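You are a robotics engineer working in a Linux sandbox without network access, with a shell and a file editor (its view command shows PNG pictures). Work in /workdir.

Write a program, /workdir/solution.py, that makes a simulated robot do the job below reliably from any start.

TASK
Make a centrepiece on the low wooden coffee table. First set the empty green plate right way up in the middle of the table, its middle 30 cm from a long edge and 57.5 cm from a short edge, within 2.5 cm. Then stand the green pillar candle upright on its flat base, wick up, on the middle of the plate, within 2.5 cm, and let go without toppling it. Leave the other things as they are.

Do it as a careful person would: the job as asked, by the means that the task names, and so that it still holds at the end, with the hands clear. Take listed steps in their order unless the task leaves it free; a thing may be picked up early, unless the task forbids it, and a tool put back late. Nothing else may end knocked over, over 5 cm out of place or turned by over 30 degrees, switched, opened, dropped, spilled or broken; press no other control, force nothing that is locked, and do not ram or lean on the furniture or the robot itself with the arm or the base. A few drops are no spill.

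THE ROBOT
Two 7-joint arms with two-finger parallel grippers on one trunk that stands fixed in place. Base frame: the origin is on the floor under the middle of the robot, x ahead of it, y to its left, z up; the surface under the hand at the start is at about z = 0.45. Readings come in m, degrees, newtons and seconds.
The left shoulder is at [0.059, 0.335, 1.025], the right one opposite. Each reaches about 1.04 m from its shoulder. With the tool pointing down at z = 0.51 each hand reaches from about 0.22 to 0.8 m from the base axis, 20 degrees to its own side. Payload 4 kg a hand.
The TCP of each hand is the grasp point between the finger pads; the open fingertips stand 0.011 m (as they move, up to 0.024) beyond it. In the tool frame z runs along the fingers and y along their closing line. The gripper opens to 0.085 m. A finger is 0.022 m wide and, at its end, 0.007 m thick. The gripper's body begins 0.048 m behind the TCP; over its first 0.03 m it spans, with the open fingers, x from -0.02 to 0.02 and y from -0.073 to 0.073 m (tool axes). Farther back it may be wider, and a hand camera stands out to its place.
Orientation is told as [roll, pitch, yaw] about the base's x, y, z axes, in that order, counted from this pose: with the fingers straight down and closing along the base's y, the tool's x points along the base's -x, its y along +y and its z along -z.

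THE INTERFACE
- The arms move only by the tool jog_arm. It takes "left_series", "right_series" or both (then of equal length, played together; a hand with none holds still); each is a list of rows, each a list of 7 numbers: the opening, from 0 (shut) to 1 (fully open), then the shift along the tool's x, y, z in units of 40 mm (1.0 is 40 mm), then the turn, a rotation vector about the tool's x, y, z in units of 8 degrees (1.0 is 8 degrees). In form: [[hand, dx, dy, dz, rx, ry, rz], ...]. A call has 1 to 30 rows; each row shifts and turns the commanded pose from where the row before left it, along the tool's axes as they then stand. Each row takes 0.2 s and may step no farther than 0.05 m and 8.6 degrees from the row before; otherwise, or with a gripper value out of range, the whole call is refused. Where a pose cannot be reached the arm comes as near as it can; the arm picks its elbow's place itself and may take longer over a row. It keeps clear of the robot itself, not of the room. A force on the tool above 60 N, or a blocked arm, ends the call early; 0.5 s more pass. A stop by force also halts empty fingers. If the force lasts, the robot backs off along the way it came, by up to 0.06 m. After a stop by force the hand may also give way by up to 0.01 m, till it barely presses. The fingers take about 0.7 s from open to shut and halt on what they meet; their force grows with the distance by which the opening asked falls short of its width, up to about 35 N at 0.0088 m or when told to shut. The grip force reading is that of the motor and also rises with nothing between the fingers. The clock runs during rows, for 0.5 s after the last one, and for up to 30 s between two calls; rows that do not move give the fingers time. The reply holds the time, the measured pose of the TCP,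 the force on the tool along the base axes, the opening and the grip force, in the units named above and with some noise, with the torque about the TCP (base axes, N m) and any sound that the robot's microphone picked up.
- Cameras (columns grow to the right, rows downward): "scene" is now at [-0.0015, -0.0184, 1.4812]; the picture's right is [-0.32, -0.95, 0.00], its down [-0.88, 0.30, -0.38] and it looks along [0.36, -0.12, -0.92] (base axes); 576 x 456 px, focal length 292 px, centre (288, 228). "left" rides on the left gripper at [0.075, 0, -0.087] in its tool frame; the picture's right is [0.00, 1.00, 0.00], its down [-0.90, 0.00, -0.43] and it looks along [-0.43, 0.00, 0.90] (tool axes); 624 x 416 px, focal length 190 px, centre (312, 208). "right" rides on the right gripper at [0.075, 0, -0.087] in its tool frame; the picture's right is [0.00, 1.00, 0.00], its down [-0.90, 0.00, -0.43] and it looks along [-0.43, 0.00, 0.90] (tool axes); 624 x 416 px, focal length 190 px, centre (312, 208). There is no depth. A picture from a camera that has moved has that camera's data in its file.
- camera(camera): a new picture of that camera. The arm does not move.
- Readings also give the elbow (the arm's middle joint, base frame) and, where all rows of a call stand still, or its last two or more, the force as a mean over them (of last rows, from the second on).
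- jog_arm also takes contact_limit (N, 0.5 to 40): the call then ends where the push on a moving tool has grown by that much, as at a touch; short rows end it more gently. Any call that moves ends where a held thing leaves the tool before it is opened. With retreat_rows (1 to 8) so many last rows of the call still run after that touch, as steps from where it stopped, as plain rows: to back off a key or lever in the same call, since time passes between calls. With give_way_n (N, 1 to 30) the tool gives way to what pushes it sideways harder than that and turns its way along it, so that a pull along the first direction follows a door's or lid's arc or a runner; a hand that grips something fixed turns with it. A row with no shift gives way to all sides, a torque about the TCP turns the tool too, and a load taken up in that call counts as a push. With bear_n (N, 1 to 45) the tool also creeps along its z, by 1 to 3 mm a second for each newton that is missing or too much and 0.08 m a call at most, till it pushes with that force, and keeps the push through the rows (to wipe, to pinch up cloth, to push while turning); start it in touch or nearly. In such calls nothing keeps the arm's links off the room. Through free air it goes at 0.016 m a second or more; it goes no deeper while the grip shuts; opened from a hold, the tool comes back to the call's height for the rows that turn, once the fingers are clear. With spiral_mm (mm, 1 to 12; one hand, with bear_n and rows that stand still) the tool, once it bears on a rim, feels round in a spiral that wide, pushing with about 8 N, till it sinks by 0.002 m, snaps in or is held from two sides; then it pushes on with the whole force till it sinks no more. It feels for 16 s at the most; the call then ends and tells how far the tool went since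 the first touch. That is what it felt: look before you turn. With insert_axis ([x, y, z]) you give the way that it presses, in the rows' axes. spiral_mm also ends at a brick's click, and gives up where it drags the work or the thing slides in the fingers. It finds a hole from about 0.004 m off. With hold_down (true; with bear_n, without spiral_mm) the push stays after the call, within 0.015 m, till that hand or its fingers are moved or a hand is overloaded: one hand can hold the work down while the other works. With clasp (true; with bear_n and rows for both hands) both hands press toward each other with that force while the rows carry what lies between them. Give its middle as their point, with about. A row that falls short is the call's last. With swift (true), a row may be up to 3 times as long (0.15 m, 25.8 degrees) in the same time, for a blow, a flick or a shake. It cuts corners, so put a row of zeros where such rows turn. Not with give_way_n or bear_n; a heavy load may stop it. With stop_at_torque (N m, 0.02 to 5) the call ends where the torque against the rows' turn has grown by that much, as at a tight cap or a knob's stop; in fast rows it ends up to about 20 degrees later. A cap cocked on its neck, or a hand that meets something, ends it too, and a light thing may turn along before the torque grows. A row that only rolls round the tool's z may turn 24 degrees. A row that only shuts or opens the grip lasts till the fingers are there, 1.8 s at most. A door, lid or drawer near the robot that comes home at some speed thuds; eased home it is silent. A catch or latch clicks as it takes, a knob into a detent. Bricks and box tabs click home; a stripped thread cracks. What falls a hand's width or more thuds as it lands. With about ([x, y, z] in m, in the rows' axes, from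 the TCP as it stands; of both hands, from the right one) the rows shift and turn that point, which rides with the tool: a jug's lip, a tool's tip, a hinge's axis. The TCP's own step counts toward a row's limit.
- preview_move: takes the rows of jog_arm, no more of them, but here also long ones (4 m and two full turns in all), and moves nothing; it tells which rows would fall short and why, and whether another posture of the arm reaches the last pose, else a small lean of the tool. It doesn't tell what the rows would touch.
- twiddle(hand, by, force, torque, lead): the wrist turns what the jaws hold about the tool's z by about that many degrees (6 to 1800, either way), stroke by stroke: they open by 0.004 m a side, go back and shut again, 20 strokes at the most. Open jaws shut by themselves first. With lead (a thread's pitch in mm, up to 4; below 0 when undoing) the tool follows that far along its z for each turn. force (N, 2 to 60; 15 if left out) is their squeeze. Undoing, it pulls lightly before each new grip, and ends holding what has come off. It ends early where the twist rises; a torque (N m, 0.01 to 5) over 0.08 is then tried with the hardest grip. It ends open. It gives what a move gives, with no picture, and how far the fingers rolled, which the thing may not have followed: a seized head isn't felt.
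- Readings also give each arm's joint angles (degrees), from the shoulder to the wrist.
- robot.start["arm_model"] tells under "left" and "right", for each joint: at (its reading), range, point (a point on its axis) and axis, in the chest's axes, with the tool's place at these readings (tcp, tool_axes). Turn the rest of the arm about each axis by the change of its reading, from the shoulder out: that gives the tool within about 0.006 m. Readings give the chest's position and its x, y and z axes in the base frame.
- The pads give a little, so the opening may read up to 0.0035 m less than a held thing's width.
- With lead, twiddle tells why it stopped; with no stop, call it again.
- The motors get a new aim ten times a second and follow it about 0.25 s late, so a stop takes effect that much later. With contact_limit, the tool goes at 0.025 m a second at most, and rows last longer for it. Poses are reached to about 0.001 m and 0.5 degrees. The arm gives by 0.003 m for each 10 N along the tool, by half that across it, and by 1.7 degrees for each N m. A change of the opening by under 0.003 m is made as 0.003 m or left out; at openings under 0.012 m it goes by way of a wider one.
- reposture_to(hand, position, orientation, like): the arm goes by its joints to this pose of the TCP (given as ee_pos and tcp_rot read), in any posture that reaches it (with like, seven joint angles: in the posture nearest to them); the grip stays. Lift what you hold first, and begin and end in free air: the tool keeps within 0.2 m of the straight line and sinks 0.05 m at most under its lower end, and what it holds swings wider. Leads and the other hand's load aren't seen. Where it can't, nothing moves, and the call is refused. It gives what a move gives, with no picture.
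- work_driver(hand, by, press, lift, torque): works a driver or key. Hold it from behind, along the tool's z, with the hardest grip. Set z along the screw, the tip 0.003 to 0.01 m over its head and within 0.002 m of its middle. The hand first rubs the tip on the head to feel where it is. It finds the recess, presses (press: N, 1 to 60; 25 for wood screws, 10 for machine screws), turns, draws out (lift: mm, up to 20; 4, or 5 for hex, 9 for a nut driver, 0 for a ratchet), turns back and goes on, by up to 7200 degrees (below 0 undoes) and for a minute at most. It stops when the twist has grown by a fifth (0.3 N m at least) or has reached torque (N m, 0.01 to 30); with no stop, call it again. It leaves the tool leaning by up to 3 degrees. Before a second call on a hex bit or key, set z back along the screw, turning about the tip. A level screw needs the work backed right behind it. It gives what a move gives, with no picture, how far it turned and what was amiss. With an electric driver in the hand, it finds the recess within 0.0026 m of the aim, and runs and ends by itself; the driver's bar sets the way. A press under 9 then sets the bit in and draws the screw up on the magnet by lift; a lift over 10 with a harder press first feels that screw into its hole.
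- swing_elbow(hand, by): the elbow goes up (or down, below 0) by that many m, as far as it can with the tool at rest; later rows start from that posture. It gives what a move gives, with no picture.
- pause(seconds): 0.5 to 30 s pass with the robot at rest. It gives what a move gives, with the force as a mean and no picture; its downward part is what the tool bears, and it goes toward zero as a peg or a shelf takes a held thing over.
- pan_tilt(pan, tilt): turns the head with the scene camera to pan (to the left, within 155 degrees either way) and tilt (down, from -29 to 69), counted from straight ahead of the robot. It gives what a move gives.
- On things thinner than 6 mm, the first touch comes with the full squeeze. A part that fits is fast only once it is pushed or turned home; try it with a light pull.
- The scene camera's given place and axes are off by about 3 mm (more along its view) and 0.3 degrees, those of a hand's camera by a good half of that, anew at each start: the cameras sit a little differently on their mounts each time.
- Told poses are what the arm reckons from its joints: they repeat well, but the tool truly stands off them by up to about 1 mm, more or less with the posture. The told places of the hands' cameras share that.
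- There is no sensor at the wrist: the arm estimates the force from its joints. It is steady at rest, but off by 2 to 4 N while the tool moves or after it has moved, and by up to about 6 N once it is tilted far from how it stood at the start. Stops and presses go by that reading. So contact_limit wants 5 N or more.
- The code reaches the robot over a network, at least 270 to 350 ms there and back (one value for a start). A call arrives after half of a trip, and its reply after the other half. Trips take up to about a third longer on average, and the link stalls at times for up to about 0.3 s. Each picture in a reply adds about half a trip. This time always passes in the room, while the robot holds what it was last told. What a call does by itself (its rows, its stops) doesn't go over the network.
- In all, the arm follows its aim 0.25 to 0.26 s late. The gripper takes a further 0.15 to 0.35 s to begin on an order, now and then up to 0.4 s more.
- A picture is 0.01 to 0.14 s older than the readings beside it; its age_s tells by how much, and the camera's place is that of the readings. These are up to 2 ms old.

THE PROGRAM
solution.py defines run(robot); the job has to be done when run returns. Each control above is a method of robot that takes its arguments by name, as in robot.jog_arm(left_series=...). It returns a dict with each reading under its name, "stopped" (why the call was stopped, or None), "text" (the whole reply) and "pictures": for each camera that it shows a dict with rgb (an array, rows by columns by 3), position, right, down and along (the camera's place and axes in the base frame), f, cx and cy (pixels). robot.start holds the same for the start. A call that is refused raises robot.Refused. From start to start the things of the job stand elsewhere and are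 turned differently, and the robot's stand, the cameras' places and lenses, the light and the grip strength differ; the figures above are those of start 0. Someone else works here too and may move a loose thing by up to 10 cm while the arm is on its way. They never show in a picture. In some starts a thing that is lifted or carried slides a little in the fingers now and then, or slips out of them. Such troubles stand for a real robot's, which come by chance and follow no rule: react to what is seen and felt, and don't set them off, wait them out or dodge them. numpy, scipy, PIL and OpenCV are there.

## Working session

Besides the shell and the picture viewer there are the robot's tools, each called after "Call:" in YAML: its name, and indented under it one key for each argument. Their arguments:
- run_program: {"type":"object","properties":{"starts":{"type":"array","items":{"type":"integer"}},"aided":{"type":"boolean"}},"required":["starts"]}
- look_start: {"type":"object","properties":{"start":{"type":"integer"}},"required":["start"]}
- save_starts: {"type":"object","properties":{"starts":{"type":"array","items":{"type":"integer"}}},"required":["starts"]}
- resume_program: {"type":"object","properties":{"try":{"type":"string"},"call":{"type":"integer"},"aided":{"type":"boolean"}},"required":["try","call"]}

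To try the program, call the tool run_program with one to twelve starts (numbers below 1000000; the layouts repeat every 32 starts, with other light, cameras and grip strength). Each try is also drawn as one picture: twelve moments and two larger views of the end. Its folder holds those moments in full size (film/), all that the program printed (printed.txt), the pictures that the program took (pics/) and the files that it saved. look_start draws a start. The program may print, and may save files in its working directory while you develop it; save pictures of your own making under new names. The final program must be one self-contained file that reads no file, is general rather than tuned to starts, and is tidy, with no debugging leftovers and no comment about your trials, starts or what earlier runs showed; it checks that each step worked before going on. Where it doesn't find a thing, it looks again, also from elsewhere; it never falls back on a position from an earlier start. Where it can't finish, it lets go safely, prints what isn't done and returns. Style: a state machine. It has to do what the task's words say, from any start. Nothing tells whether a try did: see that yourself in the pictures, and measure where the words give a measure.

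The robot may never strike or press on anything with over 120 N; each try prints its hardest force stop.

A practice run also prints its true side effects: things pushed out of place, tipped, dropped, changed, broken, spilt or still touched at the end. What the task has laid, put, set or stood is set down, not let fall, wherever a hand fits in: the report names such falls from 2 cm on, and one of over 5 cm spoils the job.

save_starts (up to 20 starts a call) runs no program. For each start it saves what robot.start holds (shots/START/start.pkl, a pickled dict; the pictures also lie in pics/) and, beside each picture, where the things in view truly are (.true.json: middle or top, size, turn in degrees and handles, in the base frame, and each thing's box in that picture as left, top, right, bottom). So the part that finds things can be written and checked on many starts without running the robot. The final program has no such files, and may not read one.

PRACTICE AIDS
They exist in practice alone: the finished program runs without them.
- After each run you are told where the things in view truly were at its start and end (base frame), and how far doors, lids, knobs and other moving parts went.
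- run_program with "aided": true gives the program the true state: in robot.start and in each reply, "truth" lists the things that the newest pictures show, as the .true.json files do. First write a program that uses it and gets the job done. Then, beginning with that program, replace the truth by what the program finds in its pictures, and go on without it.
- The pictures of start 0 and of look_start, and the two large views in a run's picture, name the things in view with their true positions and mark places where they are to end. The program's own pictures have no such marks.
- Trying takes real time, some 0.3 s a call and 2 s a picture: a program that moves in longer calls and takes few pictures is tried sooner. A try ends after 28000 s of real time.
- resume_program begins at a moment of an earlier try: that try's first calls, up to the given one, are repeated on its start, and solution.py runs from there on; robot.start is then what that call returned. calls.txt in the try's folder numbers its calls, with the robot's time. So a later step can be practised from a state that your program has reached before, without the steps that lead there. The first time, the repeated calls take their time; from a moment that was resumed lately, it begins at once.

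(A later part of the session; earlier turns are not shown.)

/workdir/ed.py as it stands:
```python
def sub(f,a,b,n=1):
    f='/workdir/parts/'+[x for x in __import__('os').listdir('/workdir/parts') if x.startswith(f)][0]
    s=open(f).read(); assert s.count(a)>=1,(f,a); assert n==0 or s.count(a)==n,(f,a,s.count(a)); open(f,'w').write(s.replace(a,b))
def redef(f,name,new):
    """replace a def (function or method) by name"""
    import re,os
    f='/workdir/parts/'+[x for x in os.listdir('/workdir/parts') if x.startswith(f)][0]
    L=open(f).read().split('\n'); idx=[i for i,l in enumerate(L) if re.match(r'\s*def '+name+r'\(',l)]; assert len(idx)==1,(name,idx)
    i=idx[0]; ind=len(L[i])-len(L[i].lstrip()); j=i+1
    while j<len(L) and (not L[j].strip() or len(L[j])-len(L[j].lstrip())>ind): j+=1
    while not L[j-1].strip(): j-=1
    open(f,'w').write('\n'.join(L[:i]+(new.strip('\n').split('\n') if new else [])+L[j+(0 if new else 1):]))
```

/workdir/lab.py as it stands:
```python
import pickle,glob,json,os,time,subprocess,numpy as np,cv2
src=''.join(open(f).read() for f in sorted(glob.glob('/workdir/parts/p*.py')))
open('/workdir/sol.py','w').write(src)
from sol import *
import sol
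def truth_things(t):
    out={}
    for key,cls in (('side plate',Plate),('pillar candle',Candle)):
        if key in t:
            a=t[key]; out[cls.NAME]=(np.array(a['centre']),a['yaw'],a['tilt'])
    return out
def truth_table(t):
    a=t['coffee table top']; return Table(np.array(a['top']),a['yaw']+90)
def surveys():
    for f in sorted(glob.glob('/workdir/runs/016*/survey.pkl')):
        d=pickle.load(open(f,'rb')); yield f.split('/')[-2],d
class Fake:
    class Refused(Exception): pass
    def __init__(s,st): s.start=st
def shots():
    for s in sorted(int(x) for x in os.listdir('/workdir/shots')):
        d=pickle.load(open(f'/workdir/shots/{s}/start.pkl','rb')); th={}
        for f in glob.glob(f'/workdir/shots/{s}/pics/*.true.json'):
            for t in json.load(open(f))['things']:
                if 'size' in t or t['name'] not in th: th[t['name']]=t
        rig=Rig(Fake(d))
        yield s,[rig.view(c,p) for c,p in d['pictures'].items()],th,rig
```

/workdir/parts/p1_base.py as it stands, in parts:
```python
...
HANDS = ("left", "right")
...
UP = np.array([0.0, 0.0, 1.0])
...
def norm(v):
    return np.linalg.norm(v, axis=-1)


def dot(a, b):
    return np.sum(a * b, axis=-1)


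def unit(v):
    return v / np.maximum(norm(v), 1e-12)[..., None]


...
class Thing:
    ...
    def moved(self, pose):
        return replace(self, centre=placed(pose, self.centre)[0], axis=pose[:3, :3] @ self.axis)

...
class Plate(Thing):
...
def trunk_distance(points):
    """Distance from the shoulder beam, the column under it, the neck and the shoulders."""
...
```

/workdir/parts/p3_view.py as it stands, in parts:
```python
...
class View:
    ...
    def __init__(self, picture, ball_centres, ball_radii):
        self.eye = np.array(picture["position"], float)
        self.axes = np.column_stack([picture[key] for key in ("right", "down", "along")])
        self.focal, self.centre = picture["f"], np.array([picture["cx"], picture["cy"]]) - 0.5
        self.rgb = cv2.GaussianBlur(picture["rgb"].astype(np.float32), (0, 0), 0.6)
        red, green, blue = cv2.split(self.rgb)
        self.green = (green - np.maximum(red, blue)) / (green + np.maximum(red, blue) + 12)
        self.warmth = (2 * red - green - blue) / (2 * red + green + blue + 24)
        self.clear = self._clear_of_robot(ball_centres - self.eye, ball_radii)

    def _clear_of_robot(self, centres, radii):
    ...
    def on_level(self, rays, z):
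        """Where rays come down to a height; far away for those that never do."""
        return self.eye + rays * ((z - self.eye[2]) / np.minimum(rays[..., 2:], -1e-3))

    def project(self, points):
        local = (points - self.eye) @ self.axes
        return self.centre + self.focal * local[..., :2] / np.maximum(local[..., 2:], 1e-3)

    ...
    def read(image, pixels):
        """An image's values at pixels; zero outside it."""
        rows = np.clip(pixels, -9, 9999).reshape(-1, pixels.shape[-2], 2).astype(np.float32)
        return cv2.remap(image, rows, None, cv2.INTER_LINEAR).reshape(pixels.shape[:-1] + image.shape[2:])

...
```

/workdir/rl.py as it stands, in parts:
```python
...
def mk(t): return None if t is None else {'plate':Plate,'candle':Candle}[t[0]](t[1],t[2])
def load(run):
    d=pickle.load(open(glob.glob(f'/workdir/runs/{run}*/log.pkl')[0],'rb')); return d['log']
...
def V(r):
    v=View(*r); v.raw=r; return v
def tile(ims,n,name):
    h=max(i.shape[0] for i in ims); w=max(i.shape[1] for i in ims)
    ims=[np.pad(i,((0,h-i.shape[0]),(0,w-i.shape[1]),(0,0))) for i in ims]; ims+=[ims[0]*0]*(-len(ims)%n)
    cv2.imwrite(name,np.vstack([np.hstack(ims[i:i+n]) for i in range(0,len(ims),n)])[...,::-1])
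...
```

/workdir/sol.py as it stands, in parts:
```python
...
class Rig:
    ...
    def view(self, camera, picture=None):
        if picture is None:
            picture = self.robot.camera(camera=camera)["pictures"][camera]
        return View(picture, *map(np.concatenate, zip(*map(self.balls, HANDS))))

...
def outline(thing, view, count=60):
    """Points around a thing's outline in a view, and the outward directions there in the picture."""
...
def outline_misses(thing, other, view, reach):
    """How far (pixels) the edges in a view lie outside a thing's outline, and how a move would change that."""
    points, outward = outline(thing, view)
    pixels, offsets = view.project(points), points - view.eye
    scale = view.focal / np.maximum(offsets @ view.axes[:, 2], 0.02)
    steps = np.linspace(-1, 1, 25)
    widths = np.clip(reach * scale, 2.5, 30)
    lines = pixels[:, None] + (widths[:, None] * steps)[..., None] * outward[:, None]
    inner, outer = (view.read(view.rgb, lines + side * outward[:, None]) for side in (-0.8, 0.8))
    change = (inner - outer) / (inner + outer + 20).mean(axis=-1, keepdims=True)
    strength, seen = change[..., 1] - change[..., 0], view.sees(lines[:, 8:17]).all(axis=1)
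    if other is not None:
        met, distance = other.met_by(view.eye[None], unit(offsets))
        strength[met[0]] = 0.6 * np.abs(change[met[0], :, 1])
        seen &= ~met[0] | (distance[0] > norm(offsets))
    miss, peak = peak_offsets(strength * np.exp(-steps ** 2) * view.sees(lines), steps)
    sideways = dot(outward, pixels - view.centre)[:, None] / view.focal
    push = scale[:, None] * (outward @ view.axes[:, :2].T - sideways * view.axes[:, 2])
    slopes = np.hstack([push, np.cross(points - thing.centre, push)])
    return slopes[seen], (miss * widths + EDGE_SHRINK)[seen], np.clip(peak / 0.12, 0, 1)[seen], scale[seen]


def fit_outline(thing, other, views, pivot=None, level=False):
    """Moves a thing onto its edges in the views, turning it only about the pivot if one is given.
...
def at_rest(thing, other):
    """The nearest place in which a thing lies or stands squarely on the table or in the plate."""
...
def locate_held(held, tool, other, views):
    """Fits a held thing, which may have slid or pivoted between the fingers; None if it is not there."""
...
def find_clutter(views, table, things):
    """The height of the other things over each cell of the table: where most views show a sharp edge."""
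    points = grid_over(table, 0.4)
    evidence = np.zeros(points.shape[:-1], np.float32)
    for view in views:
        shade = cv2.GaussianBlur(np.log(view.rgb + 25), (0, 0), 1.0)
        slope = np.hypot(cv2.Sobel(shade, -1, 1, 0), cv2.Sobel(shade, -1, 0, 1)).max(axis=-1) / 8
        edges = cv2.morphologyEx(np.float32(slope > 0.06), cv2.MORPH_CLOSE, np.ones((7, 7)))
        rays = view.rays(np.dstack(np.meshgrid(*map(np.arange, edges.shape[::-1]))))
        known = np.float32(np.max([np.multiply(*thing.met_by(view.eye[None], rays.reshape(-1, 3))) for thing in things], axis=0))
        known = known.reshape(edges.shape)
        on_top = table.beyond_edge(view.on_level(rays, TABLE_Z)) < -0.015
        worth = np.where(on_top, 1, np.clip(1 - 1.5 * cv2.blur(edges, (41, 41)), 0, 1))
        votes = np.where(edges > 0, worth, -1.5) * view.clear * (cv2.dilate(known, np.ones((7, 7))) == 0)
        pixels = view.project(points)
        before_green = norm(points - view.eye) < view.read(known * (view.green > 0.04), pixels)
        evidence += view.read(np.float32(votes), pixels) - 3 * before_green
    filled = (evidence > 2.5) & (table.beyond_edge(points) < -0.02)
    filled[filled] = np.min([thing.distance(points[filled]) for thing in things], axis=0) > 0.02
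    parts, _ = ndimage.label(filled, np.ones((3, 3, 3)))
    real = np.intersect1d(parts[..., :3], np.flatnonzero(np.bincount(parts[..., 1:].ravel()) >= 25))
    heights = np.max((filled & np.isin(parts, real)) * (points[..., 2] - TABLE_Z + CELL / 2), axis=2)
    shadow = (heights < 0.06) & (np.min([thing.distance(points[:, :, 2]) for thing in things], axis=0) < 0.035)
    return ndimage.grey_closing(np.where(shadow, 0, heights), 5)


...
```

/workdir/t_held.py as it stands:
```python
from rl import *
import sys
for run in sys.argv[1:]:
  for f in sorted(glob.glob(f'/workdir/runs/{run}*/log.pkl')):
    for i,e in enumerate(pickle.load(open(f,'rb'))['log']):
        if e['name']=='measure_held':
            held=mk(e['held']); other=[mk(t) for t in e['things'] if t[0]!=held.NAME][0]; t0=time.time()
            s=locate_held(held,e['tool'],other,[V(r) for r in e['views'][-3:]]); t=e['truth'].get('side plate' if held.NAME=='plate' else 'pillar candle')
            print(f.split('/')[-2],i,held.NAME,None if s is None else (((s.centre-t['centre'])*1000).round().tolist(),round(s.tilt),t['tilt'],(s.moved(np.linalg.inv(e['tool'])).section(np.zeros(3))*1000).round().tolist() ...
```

```bash
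cd /workdir && head -30 runs/018_start21/printed.txt | cut -c1-170; python3 - <<'EOF'
import os; os.chdir('/workdir')
from rl import *
for run in ('018_start0','018_start1/','018_start7'):
    L=pickle.load(open('runs/'+run.rstrip('/')+'/log.pkl','rb'))['log']; print(run)
    for i,e in enumerate(L):
        if e['name']=='aim' and e['kind']=='plate':
            p,c=[mk(t) for t in e['things']]; vs=[V(r) for r in e['views'][-3:]]; t=np.array(e['truth']['side plate']['centre'])
            fr,sh=fit_outline(p,c,vs); re,sh2=fit_outline(at_rest(p,c),c,vs,pivot=UP,level=True); h=e['hand']
            print(i,'true',t,'free',((fr.centre-t)*1000).round(),round(fr.tilt,1),round(sh,2),'rest',((re.centre-t)*1000).round(),round(sh2,2),'z',e['readings'][h+'_ee_pos'][2],e['readings'][h+'_contact_force'])
EOF
```

```text
  survey 25s p err [-2, 3, 0] t0/0 c err [-1, 1, 0] t90/90
The right hand moves the plate to [ 0.623 -0.074  0.461].
    (1,) pick az45/el30 put az60/el30 cost 1.6/5.0 fall 0.038
  held p err [-2, 7, 2] t3/2 moved [-4, -2, 10] 2deg sect [103, 7] gap 0.0045 F30
  held p err [-2, 8, 1] t3/1 moved [2, 2, 8] 1deg sect [110, 8] gap 0.0045 F30
  check 98s p err [0, 4, -7] t1/0 c err [0, 2, 0] t90/90
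The left hand moves the candle to [0.723 0.226 0.51 ].
    (0,) pick az-91/el70 put az-30/el0 cost 1.7/8.1 fall 0.066
  wick 0.20
Setback in REACH: the wick is not at this end of the candle.
  check 148s p err [0, 4, -7] t0/0 c err [1, 2, 0] t90/90
No way is found to move the next thing; looking again.
  survey 170s p err [-2, 3, 0] t0/0 c err [-1, 1, 0] t90/90
The right hand moves the plate to [ 0.598 -0.074  0.461].
    (1,) pick az60/el30 put az60/el30 cost 2.6/6.0 fall 0.038
  held p err [-5, 11, 4] t5/2 moved [-7, -5, 10] 4deg sect [104, 0] gap 0.0045 F30
  held p err [-2, 8, 1] t2/1 moved [4, 4, 0] 2deg sect [102, 7] gap 0.0045 F30
  check 237s p err [0, 3, -7] t1/0 c err [0, 2, 0] t90/90
No way is found to move the next thing; looking again.
  survey 262s p err [-1, 2, 0] t0/0 c err [-1, 1, 0] t90/90
The right hand moves the plate to [ 0.623 -0.074  0.461].
    (1,) pick az60/el30 put az60/el30 cost 2.7/5.9 fall 0.038
  held p err [-3, 9, 5] t6/2 moved [-5, -6, 11] 5deg sect [105, -2] gap 0.0045 F30
  held p err [-3, 9, 1] t2/1 moved [-1, 5, 1] 3deg sect [105, 8] gap 0.0045 F30
  check 333s p err [0, 4, -7] t0/0 c err [0, 1, 0] t90/90
No way is found to move the next thing; looking again.
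  survey 357s p err [-1, 3, 0] t0/0 c err [-2, 1, 0] t90/90
The right hand moves the plate to [ 0.623 -0.074  0.461].
    (1,) pick az60/el30 put az60/el30 cost 2.6/5.8 fall 0.038
  held p err [-3, 8, 2] t3/2 moved [-5, -1, 11] 2deg sect [103, 7] gap 0.0045 F30
018_start0
9 true [0.525 0.03  0.461] free [-2. -2. -1.] 0.7 0.85 rest [-2. -2. -0.] 0.84 z 0.7199 [1.6, 0.9, 2.7]
10 true [0.525 0.03  0.461] free [-2. -2. -3.] 0.9 0.84 rest [-1.  2. -0.] 0.76 z 0.5417 [0.4, -0.1, 1.9]
11 true [0.525 0.03  0.461] free [-2. -2. -3.] 0.7 0.85 rest [-2.  4. -0.] 0.75 z 0.4779 [1.5, 2.5, 5.6]
13 true [0.525 0.03  0.461] free [-2. -3. -1.] 0.5 0.83 rest [-2. -2. -0.] 0.82 z 0.7208 [0.3, -0.3, 0.9]
14 true [0.525 0.03  0.461] free [-1. -3. -4.] 0.9 0.85 rest [-2.  3. -0.] 0.77 z 0.5409 [1.2, 0.1, 0.9]
15 true [0.525 0.03  0.461] free [-2. -3. -3.] 0.8 0.84 rest [-3.  3. -0.] 0.75 z 0.4811 [2.4, 0.7, 1.9]
018_start1/
9 true [ 0.59  -0.224  0.461] free [-0.  2.  1.] 0.2 0.91 rest [-0.  2.  0.] 0.93 z 0.7211 [1.6, -0.6, -6.1]
10 true [ 0.59  -0.224  0.461] free [-1.  3. -2.] 0.2 0.93 rest [-1.  4. -0.] 0.94 z 0.541 [0.7, -0.8, -4.4]
11 true [ 0.498 -0.206  0.461] free [76. -1.  6.] 9.3 0.15 rest [ 89. -26.   0.] 0.09 z 0.481 [-0.7, 0.9, -4.7]
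14 true [ 0.498 -0.206  0.461] free [-0.  1.  0.] 0.3 0.91 rest [-0.  1.  0.] 0.91 z 0.7196 [0.8, -0.3, -5.6]
15 true [ 0.498 -0.206  0.461] free [-0.  2. -2.] 0.3 0.88 rest [-0.  5. -0.] 0.87 z 0.5416 [-0.2, -1.4, -4.2]
16 true [ 0.498 -0.206  0.461] free [-1.  2. -2.] 0.4 0.9 rest [-1.  5. -0.] 0.87 z 0.4818 [0.6, 0.8, -3.7]
018_start7
1 true [0.554 0.11  0.461] free [-0.  1. -1.] 0.9 1.0 rest [-0.  1. -0.] 1.0 z 0.7196 [0.0, -0.6, -0.5]
2 true [0.554 0.11  0.461] free [ 0.  1. -3.] 0.7 0.96 rest [-1.  4. -0.] 0.95 z 0.5417 [0.7, -0.2, -0.9]
3 true [0.543 0.025 0.461] free [10. 39.  5.] 1.4 0.23 rest [0. 9. 0.] 0.42 z 0.482 [0.7, -0.6, -0.4]
5 true [0.543 0.025 0.461] free [-1. -0. -3.] 0.9 0.99 rest [-1. -2. -0.] 0.99 z 0.72 [-0.8, -0.2, -0.4]
6 true [0.543 0.025 0.461] free [-1. -0. -3.] 0.8 0.99 rest [-1. -4. -0.] 0.99 z 0.5412 [0.9, 0.7, 0.5]
7 true [0.543 0.025 0.461] free [-0. -0. -2.] 0.7 0.92 rest [-1. -3. -0.] 0.92 z 0.4818 [1.2, -0.2, 0.0]
```

```bash
cd /workdir && python3 - <<'EOF'
import os; os.chdir('/workdir')
from ed import *
sub('p3','''        self.clear = self._clear_of_robot(ball_centres - self.eye, ball_radii)
''','''        self.free = self._free_of_robot(ball_centres - self.eye, ball_radii)
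''')
redef('p3','_free_of_robot' if False else '_clear_of_robot','''
    def _free_of_robot(self, centres, radii):
        """How far each pixel's ray runs before it meets the robot, 2 m at most."""
        height, width = self.green.shape
        rays = self.rays(np.dstack(np.meshgrid(np.arange(0, width, 4), np.arange(0, height, 4))) + 1.5)
        apart = norm(centres) > radii + 0.005
        centres, radii = centres[apart], radii[apart] + 0.002
        along = rays @ centres.T
        free = np.where(along > np.sqrt(norm(centres) ** 2 - radii ** 2), along - radii / 2, 2.0).min(axis=-1)
        for level in (0.63, 0.68, 0.74, 0.82, 0.9, 1.0):
            if level < self.eye[2]:
                free[trunk_distance(self.on_level(rays, level)) < 0.01] = 0
        return cv2.resize(np.float32(free), (width, height))
''')
redef('p3','sees','''
    def sees(self, pixels, distance=1.8):
        return self.read(self.free, pixels) > distance
''')
sub('p5','* view.clear * (cv2','* (view.free > 1.8) * (cv2')
sub('p4','''    strength, seen = change[..., 1] - change[..., 0], view.sees(lines[:, 8:17]).all(axis=1)
''','''    clear = view.sees(lines, norm(offsets)[:, None])
    strength, seen = change[..., 1] - change[..., 0], clear[:, 8:17].all(axis=1)
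''')
sub('p4','strength * np.exp(-steps ** 2) * view.sees(lines), steps','strength * np.exp(-steps ** 2) * clear, steps')
EOF
cat > t_cal.py <<'EOF'
from rl import *
from scipy.optimize import least_squares
rows=[]
data=[]
for f in sorted(glob.glob('runs/01[78]*/log.pkl')):
    for e in pickle.load(open(f,'rb'))['log']:
        if e['name'] in('aim','check','survey') and 'side plate' in e['truth'] and e['truth']['side plate']['tilt']==0 and e['after'][0] is not None and e['after'][1] is not None:
            p=Plate(np.array(e['truth']['side plate']['centre']),UP)
            if mk(e['after'][0]).apart(p)<.015: data.append((p,mk(e['after'][1]),[V(r) for r in e['views'][-3:]]))
print(len(data))
# residual (mm) by kind of outline point and view elevation
out=[]
for p,c,vs in data:
    for v in vs:
        pts,outw=outline(p,v); sl,mi,w,sc=outline_misses(p,c,v,.005)
        if len(mi)<50: continue
        # recover which points were kept
        off=np.cross(sl[:,:3],sl[:,3:])/dot(sl[:,:3],sl[:,:3])[:,None]
        ray=unit(p.centre-v.eye); el=np.degrees(np.arcsin(-ray[2])); n=unit(sl[:,:3]); far=n@unit(ray*[1,1,0])
        for m,ww,s,nn,ff in zip(mi,w,sc,n,far):
            if ww>.5: out.append((el,norm(p.centre-v.eye),nn[2],m/s*1000,m))
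out=np.array(out)
for lo,hi,d0,d1 in ((0,22,0,.35),(22,45,0,.35),(45,90,0,.4),(25,45,.45,2),(45,90,.45,2)):
    s=out[(out[:,0]>lo)&(out[:,0]<=hi)&(out[:,1]>d0)&(out[:,1]<d1)]
    if len(s): 
        top=np.abs(s[:,2]).max()
        print((lo,hi,d0,d1),len(s),[(k,np.median(s[m,3]).round(1),np.median(s[m,4]).round(2)) for k,m in (('far',s[:,2]>.6*np.cos(np.radians(s[:,0]))),('side',np.abs(s[:,2])<.4*np.cos(np.radians(s[:,0]))),('near',s[:,2]<-.6*np.cos(np.radians(s[:,0]))))])
EOF
python3 t_cal.py; python3 t_held.py 017 018 | grep candle; python3 - <<'EOF'
import os; os.chdir('/workdir')
from rl import *
L=pickle.load(open('runs/018_start0/log.pkl','rb'))['log']; ims=[]
for i in (10,11):
    e=L[i]; v=V(e['views'][-3:][1+HANDS.index(e['hand'])]); p=Plate(np.array(e['truth']['side plate']['centre']),UP)
    im=cv2.resize(v.raw[0]['rgb'],None,fx=3,fy=3,interpolation=cv2.INTER_CUBIC)
    for q in v.project(outline(p,v,120)[0]): cv2.circle(im,tuple(int(x) for x in q*3+1),1,(255,255,0))
    c=(v.project(p.centre)*3).astype(int); ims.append(im[max(0,c[1]-400):c[1]+500,max(0,c[0]-350):c[0]+350])
tile(ims,2,'v/t.png')
EOF
```

```text
135
(0, 22, 0, 0.35) 754 [('far', np.float64(-0.8), np.float64(-0.56)), ('side', np.float64(-1.8), np.float64(-1.97)), ('near', np.float64(0.6), np.float64(0.78))]
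(22, 45, 0, 0.35) 1015 [('far', np.float64(-0.6), np.float64(-0.37)), ('side', np.float64(-1.2), np.float64(-0.87)), ('near', np.float64(1.3), np.float64(1.21))]
(45, 90, 0, 0.4) 878 [('far', np.float64(0.9), np.float64(0.39)), ('side', np.float64(-1.1), np.float64(-0.62)), ('near', np.float64(-1.4), np.float64(-0.92))]
(25, 45, 0.45, 2) 4027 [('far', np.float64(-1.1), np.float64(-0.28)), ('side', np.float64(0.5), np.float64(0.14)), ('near', np.float64(2.9), np.float64(0.83))]
(45, 90, 0.45, 2) 11548 [('far', np.float64(0.0), np.float64(0.01)), ('side', np.float64(0.3), np.float64(0.1)), ('near', np.float64(1.4), np.float64(0.36))]
017_start9 11 candle ([2.0, -2.0, -1.0], 90, 90, [31.0, 26.0]) 0.3
017_start9 18 candle ([2.0, -1.0, -1.0], 91, 90, [9.0, 27.0]) 0.3
017_start9 19 candle ([9.0, -30.0, 9.0], 36, 1, [20.0, 39.0]) 0.3
017_start9 20 candle ([1.0, -0.0, -1.0], 1, 2, [10.0, 28.0]) 0.3
018_start0 5 candle ([0.0, 4.0, 1.0], 91, 90, [7.0, 25.0]) 0.3
018_start0 6 candle ([-2.0, 2.0, -4.0], 1, 0, [6.0, 26.0]) 0.3
018_start0 7 candle ([-2.0, 2.0, -4.0], 2, 1, [5.0, 26.0]) 0.3
018_start0 23 candle ([0.0, -1.0, -5.0], 2, 0, [7.0, 31.0]) 0.3
018_start0 24 candle ([-1.0, 2.0, -5.0], 5, 0, [6.0, 31.0]) 0.3
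018_start0 25 candle ([-1.0, -1.0, -6.0], 0, 4, [8.0, 32.0]) 0.3
018_start1 5 candle ([6.0, 2.0, -3.0], 93, 99, [7.0, 26.0]) 0.3
018_start1 6 candle ([3.0, -0.0, -5.0], 0, 1, [6.0, 25.0]) 0.3
018_start1 7 candle ([3.0, -0.0, -5.0], 0, 1, [6.0, 25.0]) 0.3
018_start1 24 candle ([2.0, 3.0, -4.0], 3, 1, [6.0, 29.0]) 0.3
018_start1 25 candle ([-3.0, 5.0, -4.0], 5, 0, [5.0, 29.0]) 0.3
018_start1 26 candle ([-1.0, 3.0, -5.0], 3, 1, [7.0, 29.0]) 0.3
018_start11 11 candle ([0.0, 2.0, 0.0], 90, 90, [2.0, 19.0]) 0.3
018_start11 12 candle ([0.0, 3.0, -0.0], 1, 0, [2.0, 22.0]) 0.3
018_start11 13 candle ([1.0, 4.0, -0.0], 1, 0, [2.0, 22.0]) 0.3
018_start3 5 candle ([2.0, -1.0, 2.0], 90, 90, [4.0, 22.0]) 0.3
018_start3 6 candle ([2.0, -6.0, -3.0], 7, 1, [9.0, 26.0]) 0.3
018_start3 7 candle ([0.0, 1.0, 1.0], 47, 47, [5.0, 21.0]) 0.3
018_start3 8 candle ([1.0, 1.0, -1.0], 0, 1, [5.0, 24.0]) 0.3
018_start3 9 candle ([0.0, 1.0, -1.0], 7, 7, [5.0, 23.0]) 0.3
018_start3 10 candle ([0.0, 1.0, -1.0], 0, 1, [5.0, 24.0]) 0.3
018_start3 11 candle ([1.0, 0.0, -1.0], 7, 7, [5.0, 23.0]) 0.3
018_start3 12 candle ([3.0, -6.0, -3.0], 5, 2, [9.0, 26.0]) 0.3
018_start3 24 candle ([-0.0, -1.0, -1.0], 1, 0, [6.0, 27.0]) 0.3
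018_start3 25 candle ([0.0, -5.0, -1.0], 3, 0, [5.0, 26.0]) 0.3
018_start3 26 candle ([0.0, -4.0, -0.0], 1, 1, [6.0, 26.0]) 0.3
018_start7 15 candle ([-2.0, 4.0, 1.0], 91, 90, [31.0, 25.0]) 0.3
018_start7 21 candle ([-2.0, 1.0, 2.0], 91, 90, [5.0, 24.0]) 0.3
018_start7 28 candle ([-1.0, 2.0, -0.0], 87, 90, [5.0, 23.0]) 0.3
018_start7 29 candle ([-1.0, -0.0, -0.0], 0, 1, [5.0, 22.0]) 0.3
018_start7 30 candle ([-0.0, 0.0, 1.0], 1, 0, [5.0, 21.0]) 0.3
```

View /workdir/v/t.png

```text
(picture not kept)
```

```bash
cd /workdir && cat > t_cal.py <<'EOF'
from rl import *
data=[]
for f in sorted(glob.glob('runs/01[78]*/log.pkl')):
    for e in pickle.load(open(f,'rb'))['log']:
        if e['name'] in('aim','check') and 'side plate' in e['truth'] and e['truth']['side plate']['tilt']==0 and e['after'][0] is not None and e['after'][1] is not None:
            p=Plate(np.array(e['truth']['side plate']['centre']),UP)
            if mk(e['after'][0]).apart(p)<.015 and (e['kind']=='plate' or e['name']=='check'): data.append((p,mk(e['after'][1]),[V(r) for r in e['views'][-3:]],e['name']))
print(len(data))
for r,h in ((.095,.010),(.094,.010),(.094,.009),(.094,.008),(.0945,.0085),(.0935,.0085),(.094,.007)):
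    Plate.TOP=(r,h); o=[]
    for p,c,vs,n in data:
        fr,s1=fit_outline(p,c,vs); re,s2=fit_outline(p,c,vs,pivot=UP,level=True)
        o.append((n=='aim',(fr.centre-p.centre)[2]*1000,norm(re.centre-p.centre)*1000,s1,s2))
    o=np.array(o); print(r,h,'aim',o[o[:,0]==1,1:].mean(0).round(2),'check',o[o[:,0]==0,1:].mean(0).round(2))
EOF
python3 t_cal.py; python3 - <<'EOF'
import os; os.chdir('/workdir')
from rl import *
ims=[]
for run,i in (('017_start9',19),('018_start3',6),('018_start0',24)):
    e=pickle.load(open('runs/'+run+'/log.pkl','rb'))['log'][i]; held=mk(e['held']); vs=[V(r) for r in e['views'][-3:]]; other=mk(e['things'][0])
    s=locate_held(held,e['tool'],other,vs); n,sh=fit_outline(held.moved(e['tool']),other,vs,pivot=e['tool'][:3,1])
    print(run,'plain',round(sh,2),round(n.tilt),[ (len(m[1]),np.mean(m[2]*(np.abs(m[1])<1+.002*m[3])).round(2)) for m in [outline_misses(n,other,v,.005) for v in vs] if len(m[1])],'best',round(s.tilt),[ (len(m[1]),np.mean(m[2]*(np.abs(m[1])<1+.002*m[3])).round(2)) for m in [outline_misses(s,other,v,.005) for v in vs] if len(m[1])])
    for v in vs:
        c=v.project(n.centre); z=2 if norm(v.eye-n.centre)<.3 else 5; W=500//z
        M=np.float32([[z,0,250-z*c[0]],[0,z,200-z*c[1]]]); im=cv2.warpAffine(v.raw[0]['rgb'],M,(500,400),flags=cv2.INTER_CUBIC)
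        for th,col in ((n,(255,255,0)),(s,(255,0,255))):
            pts=outline(th,v)[0]; px=v.project(pts); ok=v.sees(px[None],norm(pts-v.eye)[None])[0]
            for q,k in zip(px,ok): cv2.circle(im,tuple(int(x) for x in M@[*q,1]),2 if k else 0,col,-1)
        ims.append(im)
tile(ims,3,'v/t.png')
EOF
```

```text
79
0.095 0.01 aim [-2.01  2.98  0.89  0.86] check [-4.09  2.1   0.95  0.91]
0.094 0.01 aim [-1.4   2.86  0.87  0.84] check [-3.58  2.17  0.95  0.9 ]
0.094 0.009 aim [-0.44  2.67  0.87  0.86] check [-2.61  2.28  0.95  0.91]
0.094 0.008 aim [0.52 2.6  0.87 0.87] check [-1.6   2.42  0.94  0.92]
0.0945 0.0085 aim [-0.29  2.76  0.88  0.87] check [-2.39  2.24  0.95  0.92]
0.0935 0.0085 aim [0.43 2.54 0.86 0.86] check [-1.76  2.53  0.94  0.91]
0.094 0.007 aim [1.48 2.65 0.87 0.88] check [-0.59  2.55  0.95  0.93]
017_start9 plain 0.77 3 [(39, np.float64(0.6)), (33, np.float64(0.58)), (60, np.float64(0.98))] best 36 [(55, np.float64(0.73)), (22, np.float64(0.62)), (60, np.float64(0.99))]
018_start3 plain 0.92 0 [(4, np.float64(0.7)), (34, np.float64(1.0)), (60, np.float64(0.89))] best 7 [(31, np.float64(0.99)), (60, np.float64(0.99))]
018_start0 plain 0.71 5 [(46, np.float64(0.56)), (60, np.float64(0.97)), (60, np.float64(0.54))] best 5 [(46, np.float64(0.56)), (60, np.float64(0.97)), (60, np.float64(0.54))]
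```

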